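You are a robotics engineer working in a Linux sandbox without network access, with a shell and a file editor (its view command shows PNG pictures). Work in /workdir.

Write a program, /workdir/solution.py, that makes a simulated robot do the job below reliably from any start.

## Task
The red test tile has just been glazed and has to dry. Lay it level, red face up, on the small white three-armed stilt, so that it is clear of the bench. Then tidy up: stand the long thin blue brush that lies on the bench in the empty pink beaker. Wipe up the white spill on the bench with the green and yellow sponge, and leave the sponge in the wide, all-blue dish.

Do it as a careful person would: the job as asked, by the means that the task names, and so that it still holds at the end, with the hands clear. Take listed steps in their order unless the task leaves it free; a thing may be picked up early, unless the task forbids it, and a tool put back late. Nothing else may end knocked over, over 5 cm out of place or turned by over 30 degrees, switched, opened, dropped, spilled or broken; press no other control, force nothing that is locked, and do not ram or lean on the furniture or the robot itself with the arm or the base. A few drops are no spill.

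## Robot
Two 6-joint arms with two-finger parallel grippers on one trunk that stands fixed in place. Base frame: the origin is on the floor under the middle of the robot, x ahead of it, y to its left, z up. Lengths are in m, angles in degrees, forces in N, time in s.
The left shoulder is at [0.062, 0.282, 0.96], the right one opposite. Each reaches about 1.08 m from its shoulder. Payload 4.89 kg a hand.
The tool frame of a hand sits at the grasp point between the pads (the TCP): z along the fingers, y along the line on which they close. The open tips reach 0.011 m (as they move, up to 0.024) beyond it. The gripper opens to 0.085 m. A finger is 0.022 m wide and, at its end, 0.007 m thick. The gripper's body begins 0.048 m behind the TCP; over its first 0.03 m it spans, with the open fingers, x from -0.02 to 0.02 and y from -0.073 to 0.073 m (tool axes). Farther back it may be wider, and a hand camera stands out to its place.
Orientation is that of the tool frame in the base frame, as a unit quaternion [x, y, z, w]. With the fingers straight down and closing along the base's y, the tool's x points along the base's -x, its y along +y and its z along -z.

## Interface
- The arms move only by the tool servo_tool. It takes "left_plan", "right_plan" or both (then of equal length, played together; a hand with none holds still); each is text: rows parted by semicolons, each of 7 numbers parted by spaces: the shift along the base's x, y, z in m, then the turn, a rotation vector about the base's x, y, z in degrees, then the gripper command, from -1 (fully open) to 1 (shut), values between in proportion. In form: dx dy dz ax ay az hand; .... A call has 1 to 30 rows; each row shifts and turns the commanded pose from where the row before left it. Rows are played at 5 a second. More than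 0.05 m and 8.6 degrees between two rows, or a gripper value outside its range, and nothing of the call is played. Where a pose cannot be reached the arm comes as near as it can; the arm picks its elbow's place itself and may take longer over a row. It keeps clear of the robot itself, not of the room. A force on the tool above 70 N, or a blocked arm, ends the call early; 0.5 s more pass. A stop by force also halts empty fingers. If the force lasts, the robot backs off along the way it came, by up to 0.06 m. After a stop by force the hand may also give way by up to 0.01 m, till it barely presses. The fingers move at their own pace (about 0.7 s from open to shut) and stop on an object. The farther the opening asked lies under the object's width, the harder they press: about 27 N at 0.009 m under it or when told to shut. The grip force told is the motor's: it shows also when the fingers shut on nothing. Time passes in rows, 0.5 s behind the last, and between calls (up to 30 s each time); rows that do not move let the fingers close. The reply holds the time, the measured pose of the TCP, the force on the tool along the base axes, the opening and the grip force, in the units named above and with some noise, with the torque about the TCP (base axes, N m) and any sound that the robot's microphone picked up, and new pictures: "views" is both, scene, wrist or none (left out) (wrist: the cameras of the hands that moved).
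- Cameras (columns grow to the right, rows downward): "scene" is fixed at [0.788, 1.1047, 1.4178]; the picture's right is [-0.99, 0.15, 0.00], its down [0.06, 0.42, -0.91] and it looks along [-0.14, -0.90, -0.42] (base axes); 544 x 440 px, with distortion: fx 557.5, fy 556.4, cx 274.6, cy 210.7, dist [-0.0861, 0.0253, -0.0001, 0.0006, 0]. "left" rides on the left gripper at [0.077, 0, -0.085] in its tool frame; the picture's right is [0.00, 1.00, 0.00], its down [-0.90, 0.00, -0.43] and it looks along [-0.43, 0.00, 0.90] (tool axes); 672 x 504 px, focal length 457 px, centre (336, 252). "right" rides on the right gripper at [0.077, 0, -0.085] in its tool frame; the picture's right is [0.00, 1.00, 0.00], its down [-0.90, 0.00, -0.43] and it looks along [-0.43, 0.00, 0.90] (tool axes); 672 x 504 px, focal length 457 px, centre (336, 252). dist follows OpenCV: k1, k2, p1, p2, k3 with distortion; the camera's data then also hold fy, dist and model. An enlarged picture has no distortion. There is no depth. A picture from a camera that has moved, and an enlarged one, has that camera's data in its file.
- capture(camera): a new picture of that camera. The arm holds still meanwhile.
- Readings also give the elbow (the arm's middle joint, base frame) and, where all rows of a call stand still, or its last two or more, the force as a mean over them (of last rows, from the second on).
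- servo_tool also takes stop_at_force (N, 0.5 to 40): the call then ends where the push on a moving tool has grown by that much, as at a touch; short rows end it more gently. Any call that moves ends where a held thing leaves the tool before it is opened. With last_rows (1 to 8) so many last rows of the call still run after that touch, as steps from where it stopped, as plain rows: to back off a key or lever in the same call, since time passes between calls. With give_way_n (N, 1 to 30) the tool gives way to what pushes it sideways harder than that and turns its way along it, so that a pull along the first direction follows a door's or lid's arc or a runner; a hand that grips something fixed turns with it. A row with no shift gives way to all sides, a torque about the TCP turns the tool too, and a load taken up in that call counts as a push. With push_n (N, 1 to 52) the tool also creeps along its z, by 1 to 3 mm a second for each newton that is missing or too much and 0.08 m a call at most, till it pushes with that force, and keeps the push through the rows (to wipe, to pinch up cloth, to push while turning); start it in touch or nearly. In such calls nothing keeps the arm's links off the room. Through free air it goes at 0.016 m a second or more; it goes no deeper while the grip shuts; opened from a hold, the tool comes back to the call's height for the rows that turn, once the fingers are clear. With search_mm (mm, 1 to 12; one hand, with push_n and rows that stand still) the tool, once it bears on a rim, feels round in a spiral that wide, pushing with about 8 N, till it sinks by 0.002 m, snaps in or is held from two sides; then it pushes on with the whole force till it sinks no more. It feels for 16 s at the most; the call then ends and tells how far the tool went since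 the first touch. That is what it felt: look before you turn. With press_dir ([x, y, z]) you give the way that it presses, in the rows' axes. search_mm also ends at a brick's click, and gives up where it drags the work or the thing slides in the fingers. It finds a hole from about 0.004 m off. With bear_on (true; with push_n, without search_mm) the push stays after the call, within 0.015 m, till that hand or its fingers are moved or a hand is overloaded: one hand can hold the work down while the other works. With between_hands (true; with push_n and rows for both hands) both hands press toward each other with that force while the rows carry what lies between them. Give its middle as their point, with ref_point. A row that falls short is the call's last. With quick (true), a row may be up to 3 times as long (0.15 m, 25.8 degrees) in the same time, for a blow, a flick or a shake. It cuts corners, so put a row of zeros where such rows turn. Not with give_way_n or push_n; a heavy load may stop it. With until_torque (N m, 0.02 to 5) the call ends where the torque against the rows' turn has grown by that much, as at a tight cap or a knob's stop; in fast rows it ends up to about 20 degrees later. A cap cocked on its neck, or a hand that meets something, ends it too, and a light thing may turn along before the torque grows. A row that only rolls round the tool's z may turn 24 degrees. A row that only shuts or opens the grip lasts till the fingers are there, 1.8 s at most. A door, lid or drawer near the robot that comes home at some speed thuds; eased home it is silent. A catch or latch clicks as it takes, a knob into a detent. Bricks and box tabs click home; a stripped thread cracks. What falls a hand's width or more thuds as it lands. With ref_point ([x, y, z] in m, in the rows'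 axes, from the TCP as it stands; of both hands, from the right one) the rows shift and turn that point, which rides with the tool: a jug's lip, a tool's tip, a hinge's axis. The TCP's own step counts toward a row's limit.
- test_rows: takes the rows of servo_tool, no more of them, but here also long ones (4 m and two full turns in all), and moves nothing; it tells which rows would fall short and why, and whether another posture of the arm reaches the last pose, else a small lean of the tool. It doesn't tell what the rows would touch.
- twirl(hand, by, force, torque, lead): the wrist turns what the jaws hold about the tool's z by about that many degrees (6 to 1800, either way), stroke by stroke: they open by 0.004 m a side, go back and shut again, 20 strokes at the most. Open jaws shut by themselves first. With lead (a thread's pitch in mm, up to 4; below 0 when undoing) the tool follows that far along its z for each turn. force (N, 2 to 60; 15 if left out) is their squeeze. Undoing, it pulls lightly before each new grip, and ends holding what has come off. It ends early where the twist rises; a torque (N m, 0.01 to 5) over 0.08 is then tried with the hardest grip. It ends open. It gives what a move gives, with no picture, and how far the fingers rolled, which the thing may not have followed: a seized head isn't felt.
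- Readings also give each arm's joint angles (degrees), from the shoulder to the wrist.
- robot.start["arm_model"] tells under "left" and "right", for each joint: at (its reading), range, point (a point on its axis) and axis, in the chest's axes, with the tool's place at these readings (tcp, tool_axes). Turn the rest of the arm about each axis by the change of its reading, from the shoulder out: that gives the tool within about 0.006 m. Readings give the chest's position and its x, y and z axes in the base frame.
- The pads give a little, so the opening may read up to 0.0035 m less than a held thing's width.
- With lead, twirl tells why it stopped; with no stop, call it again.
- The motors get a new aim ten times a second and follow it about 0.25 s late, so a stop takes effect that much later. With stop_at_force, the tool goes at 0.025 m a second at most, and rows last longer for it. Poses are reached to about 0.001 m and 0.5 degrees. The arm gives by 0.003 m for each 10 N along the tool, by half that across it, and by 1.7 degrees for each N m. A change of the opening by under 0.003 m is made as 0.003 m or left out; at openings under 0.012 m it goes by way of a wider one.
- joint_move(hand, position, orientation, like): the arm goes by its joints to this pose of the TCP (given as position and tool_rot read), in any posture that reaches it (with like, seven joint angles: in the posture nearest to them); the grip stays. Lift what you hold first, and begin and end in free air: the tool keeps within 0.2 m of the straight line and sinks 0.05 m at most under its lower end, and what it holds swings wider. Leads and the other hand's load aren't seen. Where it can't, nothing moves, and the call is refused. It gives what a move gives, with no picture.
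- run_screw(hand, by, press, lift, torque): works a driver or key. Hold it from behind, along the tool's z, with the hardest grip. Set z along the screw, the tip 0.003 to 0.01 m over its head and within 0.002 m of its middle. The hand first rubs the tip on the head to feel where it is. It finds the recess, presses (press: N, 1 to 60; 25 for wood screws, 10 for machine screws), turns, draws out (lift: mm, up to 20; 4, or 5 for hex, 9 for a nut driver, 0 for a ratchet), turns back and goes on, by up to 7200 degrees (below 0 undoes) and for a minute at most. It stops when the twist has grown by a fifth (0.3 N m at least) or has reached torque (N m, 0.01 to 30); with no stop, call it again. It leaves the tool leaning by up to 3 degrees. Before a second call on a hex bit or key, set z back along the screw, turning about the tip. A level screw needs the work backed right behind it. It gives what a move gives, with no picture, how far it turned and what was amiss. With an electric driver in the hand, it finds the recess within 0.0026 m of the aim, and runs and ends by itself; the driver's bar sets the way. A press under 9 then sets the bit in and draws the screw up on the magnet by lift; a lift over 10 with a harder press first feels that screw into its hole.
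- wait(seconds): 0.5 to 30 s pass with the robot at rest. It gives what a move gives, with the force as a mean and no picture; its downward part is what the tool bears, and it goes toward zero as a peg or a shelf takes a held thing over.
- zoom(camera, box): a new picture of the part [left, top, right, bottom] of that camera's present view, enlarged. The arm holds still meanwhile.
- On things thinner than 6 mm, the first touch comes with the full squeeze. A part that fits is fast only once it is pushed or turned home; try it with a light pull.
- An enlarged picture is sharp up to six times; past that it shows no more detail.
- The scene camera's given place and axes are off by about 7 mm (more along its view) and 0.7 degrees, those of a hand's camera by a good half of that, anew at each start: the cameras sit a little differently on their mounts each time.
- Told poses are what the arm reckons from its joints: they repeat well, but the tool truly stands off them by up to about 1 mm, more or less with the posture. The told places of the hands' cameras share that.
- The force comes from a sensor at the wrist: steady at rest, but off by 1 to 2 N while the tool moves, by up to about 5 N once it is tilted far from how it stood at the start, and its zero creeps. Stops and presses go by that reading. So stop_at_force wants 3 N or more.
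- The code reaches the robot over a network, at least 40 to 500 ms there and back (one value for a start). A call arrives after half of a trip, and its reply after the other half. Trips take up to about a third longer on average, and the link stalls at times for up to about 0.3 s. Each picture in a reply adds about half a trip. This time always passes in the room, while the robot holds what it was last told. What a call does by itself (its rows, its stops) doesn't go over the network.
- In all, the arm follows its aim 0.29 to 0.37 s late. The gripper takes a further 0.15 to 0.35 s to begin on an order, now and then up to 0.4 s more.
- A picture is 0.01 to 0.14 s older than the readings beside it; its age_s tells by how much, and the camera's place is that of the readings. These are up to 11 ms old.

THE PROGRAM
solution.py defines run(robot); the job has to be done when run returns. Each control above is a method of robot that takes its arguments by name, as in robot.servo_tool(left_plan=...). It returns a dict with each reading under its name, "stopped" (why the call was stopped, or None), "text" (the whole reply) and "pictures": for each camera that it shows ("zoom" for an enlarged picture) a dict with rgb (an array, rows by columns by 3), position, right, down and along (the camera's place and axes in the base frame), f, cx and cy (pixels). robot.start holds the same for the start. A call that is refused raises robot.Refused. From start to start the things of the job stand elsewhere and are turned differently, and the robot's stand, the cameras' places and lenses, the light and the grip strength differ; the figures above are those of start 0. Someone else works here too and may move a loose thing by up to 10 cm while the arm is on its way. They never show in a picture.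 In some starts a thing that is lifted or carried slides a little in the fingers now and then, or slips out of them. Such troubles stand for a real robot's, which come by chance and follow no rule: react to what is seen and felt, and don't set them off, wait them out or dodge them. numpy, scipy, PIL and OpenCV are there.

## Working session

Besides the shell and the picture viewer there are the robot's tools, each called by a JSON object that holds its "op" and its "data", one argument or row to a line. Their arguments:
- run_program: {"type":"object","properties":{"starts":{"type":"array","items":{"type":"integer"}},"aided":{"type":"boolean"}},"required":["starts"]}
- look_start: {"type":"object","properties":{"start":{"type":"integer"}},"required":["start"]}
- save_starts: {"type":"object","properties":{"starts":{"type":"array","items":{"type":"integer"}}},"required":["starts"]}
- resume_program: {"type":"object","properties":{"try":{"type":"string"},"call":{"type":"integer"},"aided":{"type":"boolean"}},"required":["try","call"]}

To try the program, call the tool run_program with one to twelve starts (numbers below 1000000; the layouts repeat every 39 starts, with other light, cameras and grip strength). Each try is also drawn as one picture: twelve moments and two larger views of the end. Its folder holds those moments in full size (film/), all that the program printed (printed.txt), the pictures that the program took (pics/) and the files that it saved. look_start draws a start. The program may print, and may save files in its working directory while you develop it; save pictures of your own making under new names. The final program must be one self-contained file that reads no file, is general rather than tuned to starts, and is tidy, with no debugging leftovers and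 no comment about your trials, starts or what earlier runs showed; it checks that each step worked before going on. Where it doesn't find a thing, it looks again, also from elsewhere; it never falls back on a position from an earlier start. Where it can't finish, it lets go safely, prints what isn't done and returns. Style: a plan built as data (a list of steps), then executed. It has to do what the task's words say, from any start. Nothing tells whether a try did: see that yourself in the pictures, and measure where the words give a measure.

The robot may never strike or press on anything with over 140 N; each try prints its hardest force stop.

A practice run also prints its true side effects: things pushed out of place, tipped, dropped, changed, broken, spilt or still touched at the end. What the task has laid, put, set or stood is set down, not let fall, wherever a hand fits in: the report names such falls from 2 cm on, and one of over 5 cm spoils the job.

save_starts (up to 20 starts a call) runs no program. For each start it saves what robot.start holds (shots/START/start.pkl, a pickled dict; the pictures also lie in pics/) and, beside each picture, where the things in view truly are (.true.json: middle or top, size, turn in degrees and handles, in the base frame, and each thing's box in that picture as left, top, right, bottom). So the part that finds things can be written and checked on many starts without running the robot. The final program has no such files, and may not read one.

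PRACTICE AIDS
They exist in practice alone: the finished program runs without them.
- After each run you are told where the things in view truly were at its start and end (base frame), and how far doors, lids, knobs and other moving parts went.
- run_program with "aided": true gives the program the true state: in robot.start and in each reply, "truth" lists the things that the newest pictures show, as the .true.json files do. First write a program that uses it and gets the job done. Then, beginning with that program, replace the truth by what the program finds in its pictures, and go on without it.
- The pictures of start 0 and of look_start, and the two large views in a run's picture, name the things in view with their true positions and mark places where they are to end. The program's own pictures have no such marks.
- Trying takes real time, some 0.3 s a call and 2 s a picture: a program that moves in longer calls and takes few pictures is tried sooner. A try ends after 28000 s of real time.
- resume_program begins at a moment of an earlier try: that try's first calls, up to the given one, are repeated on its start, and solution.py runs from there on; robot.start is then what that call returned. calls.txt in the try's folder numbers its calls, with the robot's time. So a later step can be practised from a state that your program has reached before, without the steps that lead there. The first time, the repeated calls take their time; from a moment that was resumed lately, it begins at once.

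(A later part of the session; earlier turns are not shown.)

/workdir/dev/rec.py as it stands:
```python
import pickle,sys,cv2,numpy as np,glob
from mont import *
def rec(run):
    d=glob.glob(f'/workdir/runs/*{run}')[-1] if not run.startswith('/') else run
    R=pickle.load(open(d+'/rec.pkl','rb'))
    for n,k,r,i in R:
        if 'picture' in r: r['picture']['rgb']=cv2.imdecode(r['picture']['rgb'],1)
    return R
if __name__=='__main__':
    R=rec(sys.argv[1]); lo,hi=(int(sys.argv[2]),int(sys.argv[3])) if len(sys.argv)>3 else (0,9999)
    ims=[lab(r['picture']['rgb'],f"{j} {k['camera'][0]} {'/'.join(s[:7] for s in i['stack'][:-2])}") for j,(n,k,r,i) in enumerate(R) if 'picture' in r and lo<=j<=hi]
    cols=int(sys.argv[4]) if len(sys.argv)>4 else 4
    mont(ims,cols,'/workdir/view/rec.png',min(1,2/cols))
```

```bash
cd /workdir; cat dev/parts/00_head.py dev/parts/40_arm.py dev/parts/50_choose.py
```

```text
"""Tile onto the stilt, brush into the beaker, spill wiped up, sponge into the dish.

Everything is found in the pictures of the hand cameras. Moves are planned against a
model of the arms and of the bench machines, and contacts are made by touch.
Lengths are in m and angles in degrees. A hand pose is (x, y, z, yaw, pitch, roll); a
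place on the bench is (x, y, yaw).
"""
from copy import copy
from dataclasses import dataclass

import cv2
import numpy as np
from scipy import ndimage
from scipy.sparse.csgraph import dijkstra
from scipy.spatial.transform import Rotation

BENCH = 0.88
OPEN = 0.085
CAMERA_AT = np.array([0.077, 0.0, -0.085])
CAMERA_AXES = np.array([(0.0, 1.0, 0.0), (-0.903, 0.0, -0.429), (-0.429, 0.0, 0.903)]).T
UP = np.array([0.0, 0.0, 1.0])

TILE = (0.070, 0.050, 0.009)
SPONGE, SCOURER = (0.090, 0.060, 0.032), 0.007
STILT_HEIGHT = 0.008
BRUSH_LENGTH, BRUSH_RADIUS = 0.200, 0.0035
BEAKER_RADIUS, BEAKER_HEIGHT, BEAKER_FLOOR = 0.0435, 0.104, 0.008
DISH_RADIUS, DISH_HEIGHT, DISH_FLOOR = 0.072, 0.030, 0.010


class Trouble(Exception):
    """A step did not go as planned and has to be taken up again."""


# ---------------------------------------------------------------- moving an arm

@dataclass
class Load:
    """A held thing: its frame in the tool's, and the opening read when it was gripped."""
    name: str
    frame: np.ndarray
    width: float
    lost: bool = False


class Arm:
    def __init__(self, robot, name):
        self.robot, self.name = robot, name
        self.linkage = Linkage(1 if name == "left" else -1)
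        self.opening, self.load, self.mount_error = OPEN, None, np.zeros(3)
        self.read(robot.start)

    def read(self, reply):
        """Take in a reply's readings; gives why the call was stopped, if it was."""
        axes = Rotation.from_quat(reply[f"{self.name}_tool_rot"]).as_matrix()
        self.frame = frame(axes, reply[f"{self.name}_position"])
        self.pose = self.linkage.poses(self.frame)
        self.width = reply[f"{self.name}_grip_width"]
        self.squeeze = reply[f"{self.name}_finger_force"]
        if self.load and "left the tool" in (reply["stopped"] or ""):
            self.load.lost = True
        return reply["stopped"]

    @property
    def front(self):
        return front_balls(self.width, self.load)

    @property
    def holding(self):
        if self.load is None or self.load.lost:
            return False
        return self.squeeze > 1.5 if self.load.name == "sponge" else self.width > max(self.load.width - 0.004, 0.003)

    def play(self, poses, **options):
        frames = hand_frame(np.vstack([self.pose, poses]))
        turns = Rotation.from_matrix(frames[1:, :3, :3] @ np.swapaxes(frames[:-1, :3, :3], 1, 2))
        rows = np.column_stack([np.diff(frames[:, :3, 3], axis=0), turns.as_rotvec(degrees=True),
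                                np.full(len(poses), 1 - 2 * self.opening / OPEN)])
        plan = ";".join(" ".join(f"{value:.5f}" for value in row) for row in rows)
        try:
            return self.read(self.robot.servo_tool(**{f"{self.name}_plan": plan}, **options))
        except self.robot.Refused as refusal:
            raise Trouble(f"a move was refused ({refusal})") from refusal

    def glide(self, goal, stride, **options):
        """Go straight to a pose by so much a row; gives why the arm stopped, if it did."""
        for _ in range(20):
            way = np.abs(goal - self.pose)
            count = int(max(np.linalg.norm(way[:3]) / stride, way[3:].sum() / min(250 * stride, 8))) + 1
            stopped = self.play(line(self.pose, goal, count + 1)[1:31], **options)
            if stopped or count <= 30:
                return stopped
        return "it makes no headway"

    def move(self, goal, stride=None, **options):
        stopped = self.glide(goal, stride or (0.022 if self.load else 0.04), **options)
        if stopped or travel_cost(self.pose, goal) > 0.015:
            raise Trouble(f"the {self.name} hand did not get to its pose ({stopped or 'it fell short'})")

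    def touch(self, goal, force=4, stride=0.0015):
        """Creep toward a pose till the hand meets something; tells whether it did."""
        stopped = self.glide(goal, stride, stop_at_force=force)
        if stopped and "force" not in stopped:
            raise Trouble(f"the {self.name} hand was stopped ({stopped})")
        return bool(stopped)

    def set_opening(self, opening):
        if opening != self.opening:
            self.opening = opening
            self.play([self.pose] * 3)

    def picture(self):
        self.read(self.robot.wait(seconds=0.5))
        return self.robot.capture(camera=self.name)["pictures"][self.name]

    def view(self, of_load=False):
        picture = self.picture()
        in_the_way = moved_balls(self.frame, finger_balls(self.width) if of_load else self.front)
        return View(picture, self.frame[:3, :3] @ self.mount_error, in_the_way)


def front_balls(opening, load=None):
    """Balls that fill the fingers and what they hold, in the tool frame."""
    carried = [moved_balls(load.frame, LOAD_BALLS[load.name])] if load else []
    return np.vstack([finger_balls(opening), *carried])


# ---------------------------------------------------------------- choosing grips and viewpoints

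@dataclass
class Handling:
    """How a thing is gripped: the openings before, on and asked of it, and the tips' height."""
    approach: float
    width: float
    asked: float
    top: float
    tip_height: float
    yaws: tuple
    pitches: tuple
    along: tuple = (0,)
    rolls: tuple = (0,)
    cost: float = 0.0


TILE_PITCHES = (0, -10, 10, -20, 20, -30, 30)
HANDLINGS = {
    "tile": [Handling(0.070, TILE[1], 0, TILE[2], 0.0012, (0, 180), TILE_PITCHES),
             Handling(OPEN, TILE[0], 0, TILE[2], 0.0012, (90, 270), TILE_PITCHES, cost=0.006)],
    "brush": [Handling(0.026, 0.007, 0, 0.007, 0.0006, (0, 180), TILE_PITCHES, (0.036, 0.026), (0, -7, 7)),
              Handling(0.02, 0.007, 0, 0.007, 0.0004, (0, 180), TILE_PITCHES, (0, -0.03, -0.055, -0.076, 0.05),
                       (0, -7, 7, -13, 13), cost=0.01)],
    "sponge": [Handling(0.078, 0.046, 0.040, SPONGE[2], 0.010, (0, 180), tuple(range(-40, 41, 10)), (0, -0.01, 0.01))],
}


@dataclass
class Grip:
    """A tool frame in the frame of the thing that it grips."""
    handling: Handling
    frame: np.ndarray
    cost: float

    @property
    def standoff(self):
        """How far the hand is drawn back when its tips are just clear of the thing."""
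        return (self.handling.top - self.handling.tip_height + 0.016) / -self.frame[2, 2]


def grips_on(name):
    """The ways to grip a thing, with the pads' bearing part where it is meant to be."""
    grips = []
    for handling in HANDLINGS[name]:
        pad = pad_points(handling.width)
        for yaw, pitch, roll, along in grid(handling.yaws, handling.pitches, handling.rolls, handling.along):
            tool = hand_frame((0, 0, 0, yaw, pitch, roll))
            tool[2, 3] = handling.tip_height - located(tool, tip_corners(handling.width))[:, 2].min()
            points = located(tool, pad)
            tool[:2, 3] = (along, 0) - points[points[:, 2] < handling.top, :2].mean(0)
            cost = (handling.cost + 0.001 * abs(roll) + 0.3 * abs(along - handling.along[0])
                    + 0.0001 * abs(pitch) + 0.008 * (pitch / max(handling.pitches)) ** 2)
            grips.append(Grip(handling, tool, cost))
    return grips


@dataclass
class Goal:
    """The frames at which a thing may be put on a base, and how far the hand comes down and draws back."""
    frames: np.ndarray
    base: str
    hover: float
    retreat: float = 0.05


YAWS = np.arange(-180, 180, 15)
TIGHT_ROOM, LEAST_ROOM, AMPLE_ROOM = 0.003, 0.005, 0.025


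def goal_at(base, place):
    """Where the thing that belongs on or in base has to get, given the base's place."""
    places = grid(place[:1], place[1:2], YAWS)
    if base == "beaker":
        lean = frame(turn(1, -70), (-0.014, 0, 0.002)) @ frame(turn(0, (0, -25, 25)))
        standing = lean @ frame(origin=(BRUSH_LENGTH / 2, 0, -BRUSH_RADIUS))
        return Goal((bench_frame(places, BEAKER_FLOOR)[:, None] @ standing).reshape(-1, 4, 4), base, 0.125, 0.14)
    height, hover = {"stilt": (STILT_HEIGHT, 0.015), "dish": (DISH_FLOOR, 0.035)}.get(base, (0, 0.02))
    return Goal(bench_frame(places, height), base, hover)


def room_to_grip(world, arm, name, grip):
    """The pose for a grip, and the free room on the way in to it."""
    pose = arm.linkage.poses(world.frame(name) @ grip.frame)
    way = line(pose, backed(pose, grip.standoff + 0.015), 4)
    front = finger_balls(grip.handling.approach)
    return pose, world.clearance(arm.linkage, way, front, (name, world.seat(name)[0], "bench", "spill")).min()


def room_to_put(world, arm, load, goal):
    """The poses that put a load at a goal's frames, and the free room on the way down to each."""
    poses = arm.linkage.poses(goal.frames @ np.linalg.inv(load.frame))
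    ways = np.stack([shifted(poses, share * goal.hover * UP) for share in (0, 0.5, 1)]
                    + [backed(poses, share * goal.retreat) for share in (0.5, 1)], 1)
    front = np.vstack([front_balls(load.width, load), finger_balls(load.width + 0.025)])
    room = world.clearance(arm.linkage, ways, front, (load.name, goal.base, "bench", "spill")).min(1)
    if goal.base == "beaker":
        room = np.minimum(room, 2 * (poses[:, 2] - BENCH - BEAKER_HEIGHT - 0.008))
    return poses, room


def best_grip(world, arms, name, goals):
    """The arm and grip with the most room, both where the thing lies and at all its goals."""
    if world.is_caught(name) or world.looks[name] == "sponge on edge":
        return None
    options = [(room_to_grip(world, arm, name, grip), arm, grip) for arm in arms for grip in grips_on(name)]
    options = [(min(room, AMPLE_ROOM), grip.cost + 0.004 * travel_cost(pose, arm.pose), arm, grip)
               for (pose, room), arm, grip in options if room > LEAST_ROOM]
    best, best_merit = None, -np.inf
    for room, cost, arm, grip in sorted(options, key=lambda option: option[1] - option[0]):
        if room - cost <= best_merit:
            break
        load = Load(name, np.linalg.inv(grip.frame), grip.handling.width)
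        room = min([room] + [room_to_put(world, arm, load, goal)[1].max() for goal in goals])
        if room > LEAST_ROOM and room - cost > best_merit:
            best, best_merit = (arm, grip), room - cost
    return best


def pinches_on(body, opening, roll_cost):
    """Rough holds that do for drawing a soft thing along the bench: tool frames in its frame, and their costs.

    The tips are down at the bench, so that the thing can't roll out under them.
    """
    skews, pitches, rolls, alongs, asides, ends = grid(
        np.arange(-45, 46, 7.5), np.arange(-60, 61, 7.5), np.arange(-18, 19, 6),
        (0, -0.01, 0.01, -0.02, 0.02, -0.03, 0.03), (0, -0.007, 0.007), (0, 180)).T
    tools = hand_frame(np.column_stack([np.zeros((len(skews), 3)), skews + ends, pitches, rolls]))
    tips = np.vstack([tip_corners(width) for width in (opening, 0.06, 0.04, 0.02)])
    tools[:, 2, 3] = 0.002 - located(tools, tips)[..., 2].min(1)
    pads = located(tools, pad_points(0.03)[::7])
    bearing = pads[..., 2:] < body[-1]
    tools[:, :2, 3] = np.column_stack([alongs, asides]) - (pads[..., :2] * bearing).sum(1) / bearing.sum(1)
    fingers = moved_balls(frame(origin=BENCH * UP) @ tools, finger_balls(opening))
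    gaps = (distance(fingers[..., :3], [body]) - fingers[..., 3]).min(1)
    costs = (0.00025 * np.abs(skews) + 0.0001 * np.abs(pitches) + roll_cost * np.abs(rolls)
             + 0.2 * np.abs(asides) + 15 * alongs ** 2 + np.maximum(0.003 - gaps, 0))
    return tools[gaps > -0.002], costs[gaps > -0.002]


def ways_out(world, name):
    """Shifts that take a thing along the bench into the open, the best first."""
    place = world.places[name]
    lengths, bearings = grid(np.arange(0.12, 0.33, 0.04), np.arange(110, 251, 5)).T
    shifts = lengths[:, None] * turn(2, bearings)[..., 0]
    lying = moved_balls(bench_frame(place), LOAD_BALLS[name])
    swept = lying[:, :3] + np.linspace(0.15, 1, 10)[:, None, None, None] * shifts[:, None]
    gaps = (np.minimum(distance(swept, world.fittings()) + 0.012, distance(swept, world.things((name,))) - 0.012)
            - lying[:, 3]).min(-1)
    merits = np.minimum(gaps[-1], 0.06) + 3 * np.minimum(gaps.min(0), 0.02) - 0.1 * apart(place + shifts, (0.6, -0.1))
    return [shifts[i] for i in np.argsort(-merits) if gaps[:, i].min() > min(0, gaps[0].max() - 0.004)]


def best_pull(world, arms, name):
    """An arm, its opening and its poses for drawing a soft thing out: before the pinch, at it and at the end."""
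    def room_at(arm, opening, poses):
        return world.clearance(arm.linkage, poses, finger_balls(opening), (name, "bench", "spill"))

    options = []
    for opening in (OPEN, 0.07):
        tools, costs = pinches_on(world.body(name), opening, 0.0012 if world.is_caught(name) else 0.0004)
        for arm in arms:
            poses = arm.linkage.poses(world.frame(name) @ tools)
            entries = backed(poses, (world.body(name)[-1] + 0.008) / -tools[:, 2, 2, None])
            room = np.full(len(poses), 0.015)
            for share in (0, 0.5, 1):
                rows = room > TIGHT_ROOM
                room[rows] = np.minimum(room[rows], room_at(arm, opening, (poses + share * (entries - poses))[rows]))
            merits = 2.5 * room - costs - 0.002 * travel_cost(poses, arm.pose)
            options += [(merits[i], room[i], arm, opening, entries[i], poses[i])
                        for i in np.flatnonzero(room > TIGHT_ROOM)]
    shifts = ways_out(world, name)
    for _, room, arm, opening, entry, pose in sorted(options, key=lambda option: -option[0])[:100]:
        for shift in shifts:
            if room_at(arm, opening, line(pose, shifted(pose, shift), 16)).min() > max(0.75 * room, TIGHT_ROOM):
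                return arm, opening, entry, pose, shifted(pose, shift)
    raise Trouble(f"the {name} is out of reach")


def best_nudge(world, arms, name):
    """An arm, and the poses between which its shut fingers push over the sponge that stands on edge."""
    options = []
    for side, yaw, pitch in grid((1, -1), YAWS[::3], (0, -20, 20)):
        landed = moved_balls(world.frame(name) @ frame(origin=(0, -side * 0.055, 0)), LOAD_BALLS[name])
        gap = (distance(landed[:, :3], world.solids((name, "bench", "spill"))) - landed[:, 3]).min()
        way = hand_frame([(0, side * y, 0.045, yaw, pitch, 0) for y in np.linspace(0.04, -0.035, 5)])
        for arm in arms:
            poses = arm.linkage.poses(world.frame(name) @ way @ frame(origin=(0, 0, -tip_reach(0))))
            room = min(world.clearance(arm.linkage, poses, finger_balls(0), (name,)).min(), gap, AMPLE_ROOM)
            if room > LEAST_ROOM:
                options.append((room + 0.02 * side - 0.004 * travel_cost(poses[0], arm.pose), arm, poses[0], poses[-1]))
    return max(options, key=lambda option: option[0])[1:] if options else None


def open_place(world, name, near):
    """A place on the bench for a thing, near a point and well clear of everything else."""
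    x0, x1, y0, y1 = world.area
    places = grid(np.arange(x0 + 0.13, x1, 0.02), np.arange(y0, y1, 0.02), (0,))
    gaps = distance(places + BENCH * UP, world.solids((name, "bench")))
    return places[np.argmax(np.minimum(gaps, BODIES[name][3] + 0.055) - 0.15 * apart(places, near))]


def best_viewpoint(world, arm, points, reach, subject=None, near=None, attitudes=None, unlike=()):
    """The pose from which an arm's camera sees points best from about reach away, and its merit.

    The pose keeps close to near, if given, and looks from another side than the eyes in unlike.
    """
    if attitudes is None:
        attitudes = grid(YAWS[::2], (-25, -10, 5, 20, 35), (0,))
    aims = grid((6, 15, 24), (0, -12, 12, -24, 24) if arm.load else (0,), reach * np.array([0.8, 1, 1.25, 1.6][0 if arm.load else 1:]))
    targets = CAMERA_AT + (turn(1, -aims[:, 0]) @ turn(0, aims[:, 1]))[..., 2] * aims[:, 2:]
    axes = hand_frame(np.pad(attitudes, ((0, 0), (3, 0))))[:, None, :3, :3]
    frames = frame(axes, points.mean(0) - (axes @ targets[..., None])[..., 0]).reshape(-1, 4, 4)
    poses = arm.linkage.poses(frames)
    room = world.clearance(arm.linkage, poses, arm.front)
    usable = (room > 0.012) & (world.over_bench(poses) if arm.load else True)
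    if not usable.any():
        return None, -np.inf
    frames, poses, room = frames[usable], poses[usable], room[usable]
    rays = located(np.linalg.inv(frames), points) - CAMERA_AT
    right, down, along = np.moveaxis(rays @ CAMERA_AXES, -1, 0)
    seen = (np.abs(right) < 0.68 * along) & (np.abs(down) < 0.5 * along)
    front = arm.front[:, :3] - CAMERA_AT
    passing = dot(front, front) - (rays @ front.T) ** 2 / dot(rays, rays)[..., None]
    seen &= (passing > (1.2 * arm.front[:, 3]) ** 2).all(-1)
    eyes = located(frames, CAMERA_AT[None])
    solids = world.solids((subject, "bench", "spill"))
    seen &= np.all([distance(points + share * (eyes - points), solids) > 0.003
                    for share in (0.05, 0.12, 0.2, 0.3, 0.4, 0.5, 0.6, 0.75)], 0)
    sights = eyes[:, 0] - points.mean(0)
    lengths = np.linalg.norm(sights, axis=1)
    merit = (2.5 * seen.mean(1) + 4 * np.minimum(room, 0.05) - 0.25 * lengths / reach + 0.6 * sights[:, 2] / lengths
             - (0.4 * travel_cost(poses, arm.pose) if near is None else 0.6 * travel_cost(poses, near)))
    merit -= 3 * world.exposure(poses, arm.load) + 4 * np.maximum(0.01 - world.beaker_margin(poses, arm.front), 0)
    for eye in unlike:
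        earlier = (eye - points.mean(0)) / np.linalg.norm(eye - points.mean(0))
        merit -= 0.5 * ramp(sights @ earlier / lengths, 0.75, 1)
    return poses[np.argmax(merit)], merit.max()


def wiping_way(world, arm, stain, overshoot):
    """Poses that take the held sponge to and fro over the stained points, and their free room."""
    options = []
    for yaw in YAWS:
        turned = bench_frame((*stain.mean(0)[:2], yaw))
        local = located(np.linalg.inv(turned), stain)[:, :2]
        inset = np.array(SPONGE[:2]) / 2 - (overshoot, 0.03 + overshoot / 2)
        low, high = local.min(0) + inset, local.max(0) - inset
        low, high = np.minimum(low, (low + high) / 2), np.maximum(high, (low + high) / 2)
        lanes = np.linspace(low[0], high[0], int((high[0] - low[0]) / 0.03) + 2)
        corners = [(x, y, 0) for x in lanes for y in (low[1], high[1], low[1])]
        poses = arm.linkage.poses(turned @ frame(origin=corners) @ np.linalg.inv(arm.load.frame))
        way = np.vstack([line(a, b, 4) for a, b in zip(poses, poses[1:])])
        room = world.clearance(arm.linkage, way, arm.front, ("bench", "spill")).min()
        options.append((min(room, 0.04) - 0.02 * travel_cost(poses[0], arm.pose), poses, room))
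    return max(options, key=lambda option: option[0])[1:]
```

```bash
cd /workdir; cat dev/calls.py dev/multi.py dev/layouts.py | head -120; ls runs/021_start223 runs/021_start223/*
```

```text
from sol import *
from rec import rec
import sys
R=rec(sys.argv[1]); lo,hi=int(sys.argv[2]),int(sys.argv[3])
for j,(n,k,r,i) in enumerate(R):
    if not lo<=j<=hi or n in('wait','zoom'): continue
    if n=='capture':
        t=[x for x in r.get('truth',[]) if len(sys.argv)>4 and sys.argv[4] in x['name']]
        print(j,'capture',k['camera'],[(x['centre'],x.get('yaw')) for x in t]); continue
    a='left' if 'left_plan' in k else 'right'
    f=frame(Rotation.from_quat(r[a+'_tool_rot']).as_matrix(),r[a+'_position'])
    p=pose_of(f)
    print(j,a[0],'/'.join(i['stack'][3:-1])[-42:],k[a+'_plan'].count(';')+1,p[:3].round(4),p[3:].round(0),'F',r[a+'_contact_force'],'w',r[a+'_grip_width'],r[a+'_finger_force'],(r['stopped'] or '')[:0] or ('STOP' if r['stopped'] else ''))
import sys
from rec import *
ims=[]
for spec in sys.argv[2:]:
    run,*r=spec.split(':'); lo,hi=map(int,r) if r else (0,9999)
    R=rec(run)
    ims+=[lab(cv2.resize(r['picture']['rgb'],(672,504)),f"{run[-7:]} {j} {k['camera'][0]} {'/'.join(s[:7] for s in i['stack'][2:-2])}") for j,(n,k,r,i) in enumerate(R) if 'picture' in r and lo<=j<=hi]
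cols=int(sys.argv[1]); mont(ims,cols,'/workdir/view/rec.png',min(1,2/cols))
LAYOUTS = {0: ([0.99, -0.08, 0.0], {'tile': [0.669, 0.079, -32.0], 'stilt': [0.8381, 0.0137, 128.0], 'brush': [0.853, 0.349, -7.0], 'beaker': [0.732, 0.555, -137.0], 'sponge': [0.947, 0.136, 142.2369], 'dish': [0.89, -0.378, -172.0], 'plaque': [0.714, 0.28, -80.0], 'spill': [0.78, -0.1, 0.0]}), 1: ([0.94, -0.13, 0.0], {'tile': [0.654, 0.121, 189.0], 'stilt': [0.6293, -0.0284, 3.0], 'brush': [0.802, 0.257, 137.0], 'beaker': [0.724, 0.517, -25.0], 'sponge': [0.907, -0.007, 120.8542], 'dish': [0.853, -0.442, 115.0], 'plaque': [0.683, 0.23, -80.0], 'spill': [0.73, -0.15, 0.0]}), 2: ([0.94, -0.18, 0.0], {'tile': [0.887, 0.057, -59.0], 'stilt': [0.8941, -0.07, 64.0], 'brush': [0.865, 0.2, -141.0], 'beaker': [0.683, 0.444, 134.0], 'sponge': [0.717, -0.026, -98.3103], 'dish': [0.863, -0.42, -90.0], 'spill': [0.73, -0.2, 0.0]}), 3: ([0.94, -0.18, 0.0], {'tile': [0.645, -0.042, 8.0], 'stilt': [0.8165, 0.0025, -77.0], 'brush': [0.755, 0.117, -81.0], 'beaker': [0.616, 0.478, -90.0], 'sponge': [0.876, 0.155, -114.2858], 'dish': [0.845, -0.433, 43.0], 'plaque': [0.652, 0.18, -80.0], 'pan': [0.682, -0.38, -90.0], 'spill': [0.73, -0.2, 0.0]}), 4: ([0.99, -0.18, 0.0], {'tile': [0.749, -0.075, 217.0], 'stilt': [0.675, 0.0239, -26.0], 'brush': [0.887, 0.161, -162.0], 'beaker': [0.919, 0.459, -156.0], 'sponge': [0.903, -0.106, -169.0662], 'dish': [0.918, -0.302, 94.0], 'plaque': [0.749, 0.18, -80.0], 'spill': [0.78, -0.2, 0.0]}), 5: ([0.94, -0.13, 0.0], {'tile': [0.68, 0.113, 79.0], 'stilt': [0.5855, -0.022, 48.0], 'brush': [0.791, 0.334, -14.0], 'beaker': [0.654, 0.443, 113.0], 'sponge': [0.806, 0.184, -178.7127], 'dish': [0.86, -0.264, -90.0], 'plaque': [0.697, 0.23, -80.0], 'spill': [0.73, -0.15, 0.0]}), 6: ([0.94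, -0.13, 0.0], {'tile': [0.646, -0.005, -18.0], 'stilt': [0.7694, 0.1557, -58.0], 'brush': [0.869, 0.083, 85.0], 'beaker': [0.77, 0.503, -98.0], 'sponge': [0.969, 0.009, -173.5892], 'dish': [0.887, -0.28, -164.0], 'plaque': [0.697, 0.23, -80.0], 'spill': [0.73, -0.15, 0.0]}), 7: ([0.99, -0.13, 0.0], {'tile': [0.825, -0.012, -18.0], 'stilt': [0.6204, 0.0348, 67.0], 'brush': [0.86, 0.189, -120.0], 'beaker': [0.918, 0.481, -67.0], 'sponge': [1.025, 0.009, -177.4552], 'dish': [0.849, -0.458, 11.0], 'pan': [0.779, -0.33, -90.0], 'spill': [0.78, -0.15, 0.0]}), 8: ([0.89, -0.13, 0.0], {'tile': [0.602, 0.046, 95.0], 'stilt': [0.8302, 0.1175, 55.0], 'brush': [0.802, 0.258, -54.0], 'beaker': [0.721, 0.419, -137.0], 'sponge': [0.833, 0.001, 174.8636], 'dish': [0.802, -0.442, -159.0], 'plaque': [0.623, 0.23, -80.0], 'spill': [0.68, -0.15, 0.0]}), 9: ([0.94, -0.18, 0.0], {'tile': [0.587, -0.109, 227.0], 'stilt': [0.636, 0.0183, 90.0], 'brush': [0.783, 0.13, 66.0], 'beaker': [0.726, 0.394, 89.0], 'sponge': [0.829, -0.097, -123.1579], 'dish': [0.85, -0.418, -150.0], 'plaque': [0.676, 0.18, -80.0], 'spill': [0.73, -0.2, 0.0]}), 10: ([0.89, -0.13, 0.0], {'tile': [0.588, 0.113, 1.0], 'stilt': [0.6574, 0.2941, -162.0], 'brush': [0.775, 0.265, -57.0], 'beaker': [0.544, 0.515, 60.0], 'sponge': [0.842, 0.111, 98.3103], 'dish': [0.791, -0.391, -129.0], 'plaque': [0.58, 0.256, -80.0], 'spill': [0.68, -0.15, 0.0]}), 11: ([0.99, -0.13, 0.0], {'tile': [0.749, 0.097, -7.0], 'stilt': [0.9168, 0.0856, -80.0], 'brush': [0.832, 0.192, 94.0], 'beaker': [0.672, 0.514, -61.0], 'sponge': [0.728, -0.014, 112.2759], 'dish': [0.994, -0.282, 166.0], 'plaque': [0.7, 0.23, -80.0], 'spill': [0.78, -0.15, 0.0]}), 12: ([0.99, -0.18, 0.0], {'tile': [0.785, -0.08, 83.0], 'stilt': [0.7076, -0.0113, 169.0], 'brush': [0.97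, 0.139, -92.0], 'beaker': [0.809, 0.404, 95.0], 'sponge': [0.86, 0.078, -178.0908], 'dish': [0.878, -0.417, -71.0], 'spill': [0.78, -0.2, 0.0]}), 13: ([0.89, -0.13, 0.0], {'tile': [0.72, -0.049, 265.0], 'stilt': [0.5562, -0.0033, -44.0], 'brush': [0.673, 0.069, 178.0], 'beaker': [0.762, 0.247, 19.0], 'sponge': [0.909, 0.0, 174.2257], 'dish': [0.792, -0.37, -90.0], 'plaque': [0.632, 0.23, -80.0], 'spill': [0.68, -0.15, 0.0]}), 14: ([0.94, -0.08, 0.0], {'tile': [0.593, 0.235, 180.0], 'stilt': [0.6595, -0.0085, 103.0], 'brush': [0.78, 0.221, -57.0], 'beaker': [0.733, 0.478, -26.0], 'sponge': [0.982, 0.056, 130.0497], 'dish': [0.984, -0.232, -11.0], 'plaque': [0.665, 0.28, -80.0], 'pan': [0.695, -0.28, -90.0], 'spill': [0.73, -0.1, 0.0]}), 15: ([0.94, -0.08, 0.0], {'tile': [0.792, 0.125, -10.0], 'stilt': [0.5927, 0.0608, -173.0], 'brush': [0.831, 0.299, 86.0], 'beaker': [0.605, 0.46, -94.0], 'sponge': [0.695, 0.132, 99.6734], 'dish': [0.842, -0.364, 142.0], 'plaque': [0.663, 0.28, -80.0], 'spill': [0.73, -0.1, 0.0]}), 16: ([0.94, -0.13, 0.0], {'tile': [0.663, -0.057, 48.0], 'stilt': [0.8639, 0.2747, 52.0], 'brush': [0.844, 0.138, -63.0], 'beaker': [0.798, 0.426, -1.0], 'sponge': [0.895, -0.034, -113.1142], 'dish': [0.846, -0.36, -151.0], 'spill': [0.73, -0.15, 0.0]}), 17: ([0.89, -0.13, 0.0], {'tile': [0.756, -0.033, 249.0], 'stilt': [0.6018, -0.0077, 136.0], 'brush': [0.834, 0.17, -99.0], 'beaker': [0.625, 0.427, 159.0], 'sponge': [0.68, 0.12, 144.5366], 'dish': [0.811, -0.462, -88.0], 'plaque': [0.647, 0.23, -80.0], 'pan': [0.677, -0.33, -90.0], 'spill': [0.68, -0.15, 0.0]}), 18: ([0.89, -0.08, 0.0], {'tile': [0.624, 0.006, 225.0], 'stilt': [0.5392, 0.1977, 30.0], 'brush': [0.764, 0.17, 123.0], 'beaker': [0.616, 0.498, 90.0], 'sponge': [0.93, 0.055, 110.8545], 'dish': [0.8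, -0.34, -7.0], 'pan': [0.646, -0.28, -90.0], 'spill': [0.68, -0.1, 0.0]}), 19: ([0.94, -0.18, 0.0], {'tile': [0.844, -0.068, 47.0], 'stilt': [0.6284, 0.0688, -120.0], 'brush': [0.921, 0.219, -162.0], 'beaker': [0.694, 0.349, 19.0], 'sponge': [1.038, -0.044, 152.8649], 'dish': [0.98, -0.326, -176.0], 'plaque': [0.705, 0.18, -80.0], 'spill': [0.73, -0.2, 0.0]}), 20: ([0.94, -0.13, 0.0], {'tile': [0.682, 0.029, 100.0], 'stilt': [0.6264, 0.2938, 10.0], 'brush': [0.796, 0.144, -3.0], 'beaker': [0.735, 0.417, -167.0], 'sponge': [0.882, 0.03, 97.679], 'dish': [0.835, -0.308, -2.0], 'plaque': [0.68, 0.23, -80.0], 'spill': [0.73, -0.15, 0.0]}), 21: ([0.94, -0.13, 0.0], {'tile': [0.702, 0.088, 190.0], 'stilt': [0.6134, 0.172, 163.0], 'brush': [0.872, 0.307, 10.0], 'beaker': [0.773, 0.408, 101.0], 'sponge': [0.939, -0.013, -160.56], 'dish': [0.851, -0.37, -90.0], 'spill': [0.73, -0.15, 0.0]}), 22: ([0.89, -0.08, 0.0], {'tile': [0.54, 0.165, 237.0], 'stilt': [0.6439, 0.039, -116.0], 'brush': [0.809, 0.256, -94.0], 'beaker': [0.666, 0.555, 167.0], 'sponge': [0.842, 0.087, -112.2759], 'dish': [0.828, -0.237, -14.0], 'spill': [0.68, -0.1, 0.0]}), 23: ([0.89, -0.13, 0.0], {'tile': [0.562, 0.156, 27.0], 'stilt': [0.5534, -0.02, 9.0], 'brush': [0.724, 0.163, 175.0], 'beaker': [0.685, 0.43, -169.0], 'sponge': [0.905, -0.005, -174.2257], 'dish': [0.752, -0.46, 174.0], 'plaque': [0.616, 0.23, -80.0], 'pan': [0.646, -0.33, -90.0], 'spill': [0.68, -0.15, 0.0]}), 24: ([0.89, -0.13, 0.0], {'tile': [0.773, 0.111, 130.0], 'stilt': [0.5654, 0.0629, -144.0], 'brush': [0.699, 0.085, 90.0], 'beaker': [0.68, 0.401, -29.0], 'sponge': [0.819, -0.018, -116.5651], 'dish': [0.767, -0.461, 5.0], 'spill': [0.68, -0.15, 0.0]}), 25: ([0.99, -0.13, 0.0], {'tile': [0.733, 0.036, 80.0], 'stilt': [0.6442, 0.3431,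 -65.0], 'brush': [0.877, 0.188, -86.0], 'beaker': [0.83, 0.454, 172.0], 'sponge': [1.007, 0.011, 99.6734], 'dish': [0.895, -0.383, -79.0], 'spill': [0.78, -0.15, 0.0]}), 26: ([0.99, -0.13, 0.0], {'tile': [0.648, -0.055, 41.0], 'stilt': [0.8904, 0.2262, -67.0], 'brush': [0.82, 0.009, 49.0], 'beaker': [0.917, 0.469, -165.0], 'sponge': [1.0, 0.017, 165.8089], 'dish': [0.854, -0.454, 8.0], 'spill': [0.78, -0.15, 0.0]}), 27: ([0.94, -0.08, 0.0], {'tile': [0.659, 0.106, 156.0], 'stilt': [0.8127, 0.3012, -178.0], 'brush': [0.916, 0.269, 75.0], 'beaker': [0.727, 0.402, 58.0], 'sponge': [1.027, 0.073, -131.8452], 'dish': [0.834, -0.326, -89.0], 'plaque': [0.689, 0.28, -80.0], 'pan': [0.719, -0.28, -90.0], 'spill': [0.73, -0.1, 0.0]}), 28: ([0.69, -0.18, 0.0], {'tile': [0.415, -0.012, -69.0], 'stilt': [0.3425, 0.0645, 77.0], 'brush': [0.548, 0.124, 69.0], 'beaker': [0.452, 0.448, 86.0], 'sponge': [0.852, -0.023, -149.1458], 'dish': [0.62, -0.34, 5.0], 'plaque': [0.45, 0.18, -80.0], 'pan': [0.48, -0.38, -90.0], 'spill': [0.48, -0.2, 0.0]}), 29: ([0.99, -0.13, 0.0], {'tile': [0.699, 0.149, 29.0], 'stilt': [0.6303, 0.0059, 130.0], 'brush': [0.88, 0.203, 112.0], 'beaker': [0.826, 0.433, 136.0], 'sponge': [0.924, -0.011, 172.9542], 'dish': [0.87, -0.37, -90.0], 'plaque': [0.71, 0.23, -80.0], 'spill': [0.78, -0.15, 0.0]}), 30: ([0.99, -0.13, 0.0], {'tile': [0.644, 0.111, -35.0], 'stilt': [0.7538, -0.0341, -61.0], 'brush': [0.892, 0.176, -128.0], 'beaker': [0.857, 0.454, -169.0], 'sponge': [0.846, -0.028, 97.0458], 'dish': [0.974, -0.284, 111.0], 'pan': [0.772, -0.33, -90.0], 'spill': [0.78, -0.15, 0.0]}), 31: ([0.89, -0.18, 0.0], {'tile': [0.683, -0.082, 223.0], 'stilt': [0.533, 0.0446, 53.0], 'brush': [0.751, 0.256, 116.0], 'beaker': [0.556, 0.449, -124.0], 'sponge': [0.827, -0.085, -122.2756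], 'dish': [0.794, -0.476, -99.0], 'plaque': [0.612, 0.18, -80.0], 'spill': [0.68, -0.2, 0.0]}), 32: ([0.94, -0.18, 0.0], {'tile': [0.68, -0.003, 116.0], 'stilt': [0.7221, 0.1676, 139.0], 'brush': [0.829, 0.198, -53.0], 'beaker': [0.657, 0.389, 99.0], 'sponge': [0.899, 0.01, 91.2873], 'dish': [0.814, -0.48, -89.0], 'plaque': [0.63, 0.206, -80.0], 'pan': [0.66, -0.354, -90.0], 'spill': [0.73, -0.2, 0.0]}), 33: ([0.94, -0.18, 0.0], {'tile': [0.654, -0.073, 109.0], 'stilt': [0.8362, 0.2632, -129.0], 'brush': [0.638, 0.049, 178.0], 'beaker': [0.754, 0.452, 156.0], 'sponge': [0.899, -0.044, -126.8699], 'dish': [0.838, -0.456, -73.0], 'plaque': [0.657, 0.18, -80.0], 'spill': [0.73, -0.2, 0.0]}), 34: ([0.94, -0.08, 0.0], {'tile': [0.727, 0.097, 90.0], 'stilt': [0.597, 0.1886, 107.0], 'brush': [0.839, 0.273, 29.0], 'beaker': [0.685, 0.446, 165.0], 'sponge': [0.791, -0.021, -93.8141], 'dish': [0.848, -0.346, -94.0], 'spill': [0.73, -0.1, 0.0]}), 35: ([0.94, -0.13, 0.0], {'tile': [0.683, 0.038, 141.0], 'stilt': [0.5701, 0.1773, 91.0], 'brush': [0.873, 0.029, -25.0], 'beaker': [0.765, 0.478, 25.0], 'sponge': [0.901, 0.158, 170.4333], 'dish': [0.787, -0.425, 5.0], 'pan': [0.66, -0.313, -90.0], 'spill': [0.73, -0.15, 0.0]}), 36: ([0.94, -0.18, 0.0], {'tile': [0.691, -0.077, 137.0], 'stilt': [0.782, 0.0454, -127.0], 'brush': [0.851, -0.075, 79.0], 'beaker': [0.666, 0.36, 131.0], 'sponge': [0.883, 0.099, -93.8141], 'dish': [0.844, -0.412, 61.0], 'plaque': [0.668, 0.18, -80.0], 'pan': [0.698, -0.38, -90.0], 'spill': [0.73, -0.2, 0.0]}), 37: ([0.94, -0.13, 0.0], {'tile': [0.765, 0.159, -23.0], 'stilt': [0.6959, 0.0603, 89.0], 'brush': [0.856, 0.001, -78.0], 'beaker': [0.669, 0.331, 33.0], 'sponge': [1.031, 0.015, -156.2974], 'dish': [0.754, -0.456, -81.0], 'plaque': [0.664, 0.23, -80.0],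 'pan': [0.694, -0.33, -90.0], 'spill': [0.73, -0.15, 0.0]}), 38: ([0.94, -0.13, 0.0], {'tile': [0.588, 0.078, 232.0], 'stilt': [0.7528, 0.1975, -125.0], 'brush': [0.867, 0.34, -124.0], 'beaker': [0.736, 0.325, -24.0], 'sponge': [0.973, 0.008, 100.9338], 'dish': [0.85, -0.455, 180.0], 'spill': [0.73, -0.15, 0.0]})}
def known(robot):
    T={t['name']:t for t in robot.start['truth']}
    NN={'tile':'glaze test tile','brush':'underglaze brush','beaker':'bisque beaker','sponge':'sponge','dish':'stoneware dish'}
    i=min(LAYOUTS,key=lambda i:sum(apart(LAYOUTS[i][1][n],T[m]['centre']) for n,m in NN.items() if m in T and n in LAYOUTS[i][1]))
    w=Worker(robot); w.world.anchor=np.array(LAYOUTS[i][0]); w.world.places={k:np.array(v) for k,v in LAYOUTS[i][1].items()}
    w.world.looks={n:n for n in w.world.places}; print('layout',i)
    return i,w
runs/021_start223/calls.txt
runs/021_start223/film.png
runs/021_start223/log.txt
runs/021_start223/printed.txt
runs/021_start223/rec.pkl
runs/021_start223/solution.py

runs/021_start223:
calls.txt
film
film.png
log.txt
pics
printed.txt
rec.pkl
solution.py

runs/021_start223/film:
00_0s.png
01_6s.png
02_22s.png
03_29s.png
04_35s.png
05_45s.png
06_51s.png
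07_63s.png
08_70s.png
09_78s.png
10_90s.png
11_92s.png

runs/021_start223/pics:
000_left.json
000_left.png
000_right.json
000_right.png
000_scene.json
000_scene.png
003_zoom.json
003_zoom.png
021_left.json
021_left.png
028_left.json
028_left.png
036_left.json
036_left.png
055_left.json
055_left.png
059_left.json
059_left.png
065_right.json
065_right.png
072_left.json
072_left.png
```

```bash
cd /workdir; cat dev/parts/30_world.py; cat dev/debug.py
```

```text
# ---------------------------------------------------------------- the workshop

def block(x0, x1, y0, y1, top, bottom=0.0):
    """A solid is (x, y, yaw, half length, half width, corner radius, bottom, top)."""
    return ((x0 + x1) / 2, (y0 + y1) / 2, 0, (x1 - x0) / 2, (y1 - y0) / 2, 0, bottom, top)


def post(x, y, radius, top, bottom=0.0):
    return (x, y, 0, 0, 0, radius, bottom, top)


def lever(foot, tip, y, radius):
    """A rod that leans from foot (x, height) to tip, as a stack of posts."""
    ends = line(foot, tip, 7)
    return [post((a[0] + b[0]) / 2, y, radius, b[1], a[1]) for a, b in zip(ends, ends[1:])]


# The fittings of the bench, measured from the middle of the extruder's front edge.
FITTINGS = np.array([
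    # extruder
    block(0, 0.203, -0.082, 0.082, 0.006), block(0, 0.203, -0.061, 0.061, 0.12),
    block(0.01, 0.195, -0.035, 0.035, 0.215), block(0.045, 0.195, -0.03, 0.03, 0.335),
    post(0.07, 0, 0.012, 0.385), *lever((0.105, 0.29), (0.01, 0.58), -0.043, 0.02),
    # tile press
    block(-0.005, 0.195, 0.195, 0.365, 0.017), block(0.013, 0.136, 0.218, 0.342, 0.033),
    post(0.162, 0.223, 0.015, 0.21), post(0.162, 0.337, 0.015, 0.21),
    block(0.038, 0.113, 0.23, 0.33, 0.105, 0.088), block(0.045, 0.145, 0.252, 0.308, 0.21, 0.145),
    block(0.142, 0.182, 0.205, 0.355, 0.21, 0.155), post(0.075, 0.28, 0.011, 0.26),
    *lever((0.11, 0.162), (0.025, 0.475), 0.238, 0.018),
    # banding wheel, pug mill, wedging slab with its lumps and jars, clay scraps, back board
    post(0.08, 0.55, 0.08, 0.085), post(0.08, 0.55, 0.112, 0.085, 0.05),
    block(-0.02, 0.19, -0.8, -0.223, 0.045), block(-0.03, 0.27, -0.9, -0.37, 0.35),
    block(-0.335, 0.27, 0.72, 1.2, 0.022), block(-0.3, 0.27, 0.81, 1.2, 0.14),
    post(-0.31, -0.37, 0.035, 0.06), post(-0.24, -0.47, 0.045, 0.06), block(-0.16, -0.05, -0.54, -0.42, 0.06),
    block(0.27, 0.4, -1.2, 1.2, 0.17),
])
WORK_AREA = np.array([-0.42, 0.24, -0.44, 0.75])
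BENCH_TOP = block(0.25, 2, -2, 2, 0, -BENCH)
BODIES = {
    "tile": block(-0.035, 0.035, -0.025, 0.025, 0.018),
    "stilt": post(0, 0, 0.031, STILT_HEIGHT),
    "brush": block(-0.1, 0.1, -0.004, 0.004, 0.008),
    "brush standing": post(0, 0, 0.09, 0.2, 0.1),
    "beaker": post(0, 0, BEAKER_RADIUS, BEAKER_HEIGHT),
    "sponge": block(-0.045, 0.045, -0.03, 0.03, SPONGE[2]),
    "sponge upturned": block(-0.045, 0.045, -0.03, 0.03, SPONGE[2]),
    "sponge on edge": block(-0.045, 0.045, -0.016, 0.016, SPONGE[1]),
    "dish": post(0, 0, DISH_RADIUS, DISH_HEIGHT),
    "pan": post(0, 0, 0.031, 0.022),
    "spill": post(0, 0, 0.055, 0.0005),
    "plaque": block(-0.033, 0.033, -0.033, 0.033, 0.015),
}
SEATS = {"tile": ("stilt", STILT_HEIGHT), "sponge": ("dish", DISH_FLOOR)}


def distance(points, solids):
    """From each point to the nearest of the solids; below zero inside one."""
    x, y, yaw, half_x, half_y, radius, bottom, top = np.array(solids, np.float32).T
    points = points.astype(np.float32)
    dx, dy, height = points[..., 0, None] - x, points[..., 1, None] - y, points[..., 2, None] - BENCH
    cos, sin = np.cos(np.radians(yaw)), np.sin(np.radians(yaw))
    u, v = np.abs(dx * cos + dy * sin) - half_x, np.abs(dy * cos - dx * sin) - half_y

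    def beyond(a, b):
        return np.sqrt(np.maximum(a, 0) ** 2 + np.maximum(b, 0) ** 2) + np.minimum(np.maximum(a, b), 0)

    return beyond(beyond(u, v) - radius, np.maximum(bottom - height, height - top)).min(-1)


class World:
    """What is known of the bench: where the extruder stands, and where and how the loose things lie."""

    def __init__(self):
        self.anchor = None
        self.places, self.looks = {}, {}

    def note(self, name, look, place):
        self.places[name], self.looks[name] = place, look
        if {"brush", "beaker"} <= set(self.places) and self.looks["brush"] == "brush standing":
            self.places["brush"] = self.places["beaker"]

    def shape(self, name):
        return SHAPES[self.looks[name]]

    def body(self, name):
        return BODIES[self.looks[name]]

    @property
    def area(self):
        return WORK_AREA + np.repeat(self.anchor[:2], 2)

    def over_bench(self, poses):
        return poses[..., 0] > self.area[0] + 0.06

    def seat(self, name):
        """What a thing lies on, and how high above the bench."""
        base, height = SEATS.get(name, (None, 0))
        if base in self.places and name in self.places and apart(self.places[name], self.places[base]) < 0.04:
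            return base, height
        return "bench", 0.0

    def frame(self, name):
        return bench_frame(self.places[name], self.seat(name)[1])

    def is_caught(self, name):
        """Whether the thing is the sponge and has a corner squeezed under a machine."""
        rim = outline(rectangle(-SPONGE[0] / 2, SPONGE[0] / 2, SPONGE[1] / 2), 0.008, 30)[0]
        return self.looks[name] == "sponge" and distance(located(self.frame(name), rim), self.fittings()).min() < -0.002

    def fittings(self):
        return [] if self.anchor is None else list(FITTINGS + np.pad(self.anchor[:2], (0, 6)))

    def things(self, without=()):
        return [(*place, *self.body(name)[3:]) for name, place in self.places.items() if name not in without]

    def solids(self, without=()):
        return self.fittings() + self.things(without) + ([] if "bench" in without else [BENCH_TOP])

    def clearance(self, linkage, poses, front, touching=()):
        """The free room round an arm at each pose; below zero where it can't be there.

        front holds the balls of the fingers and their load, which may meet what is in touching.
        """
        shape, poses = poses.shape[:-1], poses.reshape(-1, 6)
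        slack, links = linkage.posture(poses)
        room = 0.006 + 0.002 * slack
        for parts, without in ((moved_balls(hand_frame(poses), front), touching), (links, ())):
            rows = room > -0.01
            gaps = distance(parts[rows, :, :3], self.solids(without)) - parts[rows, :, 3]
            room[rows] = np.minimum(room[rows], gaps.min(-1))
        return room.reshape(shape)

    def beaker_margin(self, poses, front):
        """How far a hand at each pose stays from all places to which someone may move the beaker."""
        if "beaker" not in self.places:
            return np.ones(poses.shape[:-1])
        hand = moved_balls(hand_frame(poses), np.vstack([front, BODY_BALLS]))
        anywhere = post(*self.places["beaker"][:2], BEAKER_RADIUS + 0.1, BEAKER_HEIGHT)
        return (distance(hand[..., :3], [anywhere]) - hand[..., 3]).min(-1)

    def exposure(self, poses, load):
        """How bad it would be for a load to fall from each pose: its height, and more over other things."""
        if load is None:
            return np.zeros(poses.shape[:-1])
        middles = (hand_frame(poses) @ load.frame)[..., :3, 3]
        gaps = distance(middles * (1, 1, 0) + BENCH * UP, self.solids(("bench", "stilt", "dish")))
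        return middles[..., 2] - BENCH + 0.1 * ramp(gaps, 0.07, 0.02)

    def route(self, linkage, start, goal, front, load):
        """Poses to go through from start to goal, on a short way that keeps its distance and a load low."""
        nodes = [start, goal]
        for end in (start, goal):
            for via in (shifted(end, 0.025 * UP), shifted(end, 0.05 * UP), shifted(end, 0.14 * UP),
                        backed(end, 0.08), backed(end, 0.2)):
                nodes += [via, shifted(via, (-0.15, 0, 0)), np.array([*via[:3], *(start + goal - end)[3:]])]
        random = np.random.default_rng(0)
        nodes = np.vstack([nodes, shifted(line(start, goal, 120), (-0.06, 0, 0.06))
                           + random.normal(size=(120, 6)) * (0.1, 0.08, 0.06, 40, 20, 4)])
        room = self.clearance(linkage, nodes, front)
        usable = (room > 0.012) & (self.over_bench(nodes) if load else True)
        usable[:2] = True
        nodes, room = nodes[usable], room[usable]
        costs = travel_cost(nodes[:, None], nodes) + 0.05
        tried = set()
        while len(tried) < 1500:
            lengths, before = dijkstra(costs, indices=0, return_predecessors=True)
            if np.isinf(lengths[1]):
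                break
            path = [1]
            while path[0]:
                path.insert(0, before[path[0]])
            untried = [leg for leg in zip(path, path[1:]) if leg not in tried]
            if not untried:
                return nodes[path[1:]]
            for a, b in untried:
                tried.add((a, b))
                leg = line(nodes[a], nodes[b], int(costs[a, b] / 0.012))
                along = self.clearance(linkage, leg, front)
                passable = along.min() >= min(room[a], room[b], 0.012) - 0.002
                risk = (60 * np.maximum(0.04 - along, 0) + 6 * np.maximum(self.exposure(leg, load) - 0.06, 0)
                        + 20 * np.maximum(0.01 - self.beaker_margin(leg, front), 0))
                costs[a, b] *= 1 + risk.mean() if passable else np.inf
        raise Trouble("there is no free way for the arm")


def travel_cost(a, b):
    return np.linalg.norm((np.asarray(a) - b) * (1, 1, 1, 0.002, 0.004, 0.004), axis=-1)




# ---- development wrapper
import pickle as _pickle, time as _time, traceback as _tb, builtins as _b
_LOG = open("log.txt", "w")
_REC = []
def print(*a, **k):
    _b.print(f"[{len(_REC)}]", *a, file=_LOG, flush=True)
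class _Spy:
    def __init__(s, r): s.r, s.start, s.Refused = r, r.start, r.Refused
    def __getattr__(s, n):
        f = getattr(s.r, n)
        def g(**k):
            rep = f(**k)
            import sys
            fr, st = sys._getframe(1), []
            while fr and fr.f_code.co_name != 'run':
                st.append(fr.f_code.co_name); fr = fr.f_back
            w = _W[0] if _W else None
            info = dict(stack=st[::-1])
            if w and n == 'capture':
                a = w.left if k['camera'] == 'left' else w.right
                info.update(frame=a.frame, err=a.mount_error, width=a.width, load=a.load and (a.load.name, a.load.frame.copy()), places=dict(w.world.places), anchor=w.world.anchor)
            rr = {kk: v for kk, v in rep.items() if kk not in ('text', 'pictures')}
            if n == 'capture':
                p = dict(rep['pictures'][k['camera']]); p['rgb'] = cv2.imencode('.png', p['rgb'])[1]; rr['picture'] = p
            if n == 'zoom':
                p = dict(rep['pictures']['zoom']); p['rgb'] = cv2.imencode('.jpg', p['rgb'])[1]; rr['zoomed'] = p
            if w: info['loads'] = [a.load and (a.load.name, a.load.frame.copy()) for a in w.arms]
            _REC.append((n, k, rr, info))
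            if rep.get('stopped') and 'as was asked' not in rep['stopped']: print('STOPPED', rep['stopped'], st[::-1])
            if 'sound' in rep.get('text', ''): print('SOUND', [l for l in rep['text'].split('\n') if 'sound' in l])
            if rep.get('clock', 0) > 950: raise RuntimeError('dev time limit')
            return rep
        return g
_W = []
_init = Worker.__init__
def _init2(self, robot): _init(self, robot); _W[:] = [self]
Worker.__init__ = _init2
_run = run
def run(robot):
    t = _time.time(); c = _time.process_time()
    try:
        _run(_Spy(robot))
    except Exception:
        print(_tb.format_exc()); _b.print(_tb.format_exc().splitlines()[-1])
    finally:
        print('calls', len(_REC), 'pics', sum(r[0] == 'capture' for r in _REC), 'real %.0f cpu %.0f' % (_time.time() - t, _time.process_time() - c), 'clock', [r[2].get('clock') for r in _REC if 'clock' in r[2]][-1:])
        _pickle.dump(_REC, open('rec.pkl', 'wb'))
```

```bash
cd /workdir/dev; python multi.py 4 021_start105 021_start183 021_start184 2>&1 | tail -2; python calls.py 021_start223 38 60 sponge; cat ../runs/021_start223/printed.txt | tail -20 | cut -c1-300
```

```text
39 l  3 [ 0.7005 -0.0384  0.9348] [ 16.  38. -12.] F [0.3, 1.7, 0.4] w 0.0703 0.1 
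40 l  7 [ 0.6685 -0.0383  0.9746] [ 16.  38. -12.] F [-0.1, 0.9, 0.1] w 0.0703 0.0 
41 l  3 [ 0.6686 -0.0382  0.9744] [ 16.  38. -12.] F [-0.1, 0.8, 0.1] w 0.0858 0.0 
42 l travel/go/move/glide 4 [ 0.723  -0.0261  1.0875] [ 0. 35. -0.] F [-0.5, 0.8, 0.4] w 0.0858 0.2 
44 capture left [([0.706, -0.08, 1.027], None)]
45 l travel/go/move/glide 7 [0.5561 0.1528 1.1258] [-30.  35.   0.] F [0.2, 0.4, 0.2] w 0.0851 0.2 
47 capture left [([0.366, 0.068, 0.902], None)]
48 l travel/park/go/move/glide 10 [0.3795 0.4691 1.2503] [-0.  0. -0.] F [-0.1, -0.3, 0.1] w 0.0851 0.1 
49 r travel/go/move/glide 12 [ 0.615  -0.0966  1.2403] [ 8.  9. -1.] F [-0.4, 0.0, -0.1] w 0.0851 0.0 
50 r travel/go/move/glide 4 [ 0.7022 -0.1033  1.2638] [30.  5.  0.] F [-0.3, 0.1, 0.0] w 0.0851 0.1 
52 capture right [([0.366, 0.068, 0.902], None)]
53 r travel/park/go/move/glide 5 [ 0.5456 -0.1737  1.27  ] [ 3.  4. -6.] F [-0.3, -0.2, -0.2] w 0.0851 0.0 
54 r travel/park/go/move/glide 9 [ 0.3793 -0.4695  1.2502] [ 0. -0. -0.] F [-0.1, 0.4, 0.2] w 0.0851 0.0 
55 l travel/go/move/glide 16 [0.8524 0.3245 1.1264] [-90.  35.   0.] F [0.2, 0.4, -0.3] w 0.0851 0.0 
57 capture left [([0.366, 0.068, 0.902], None)]
```

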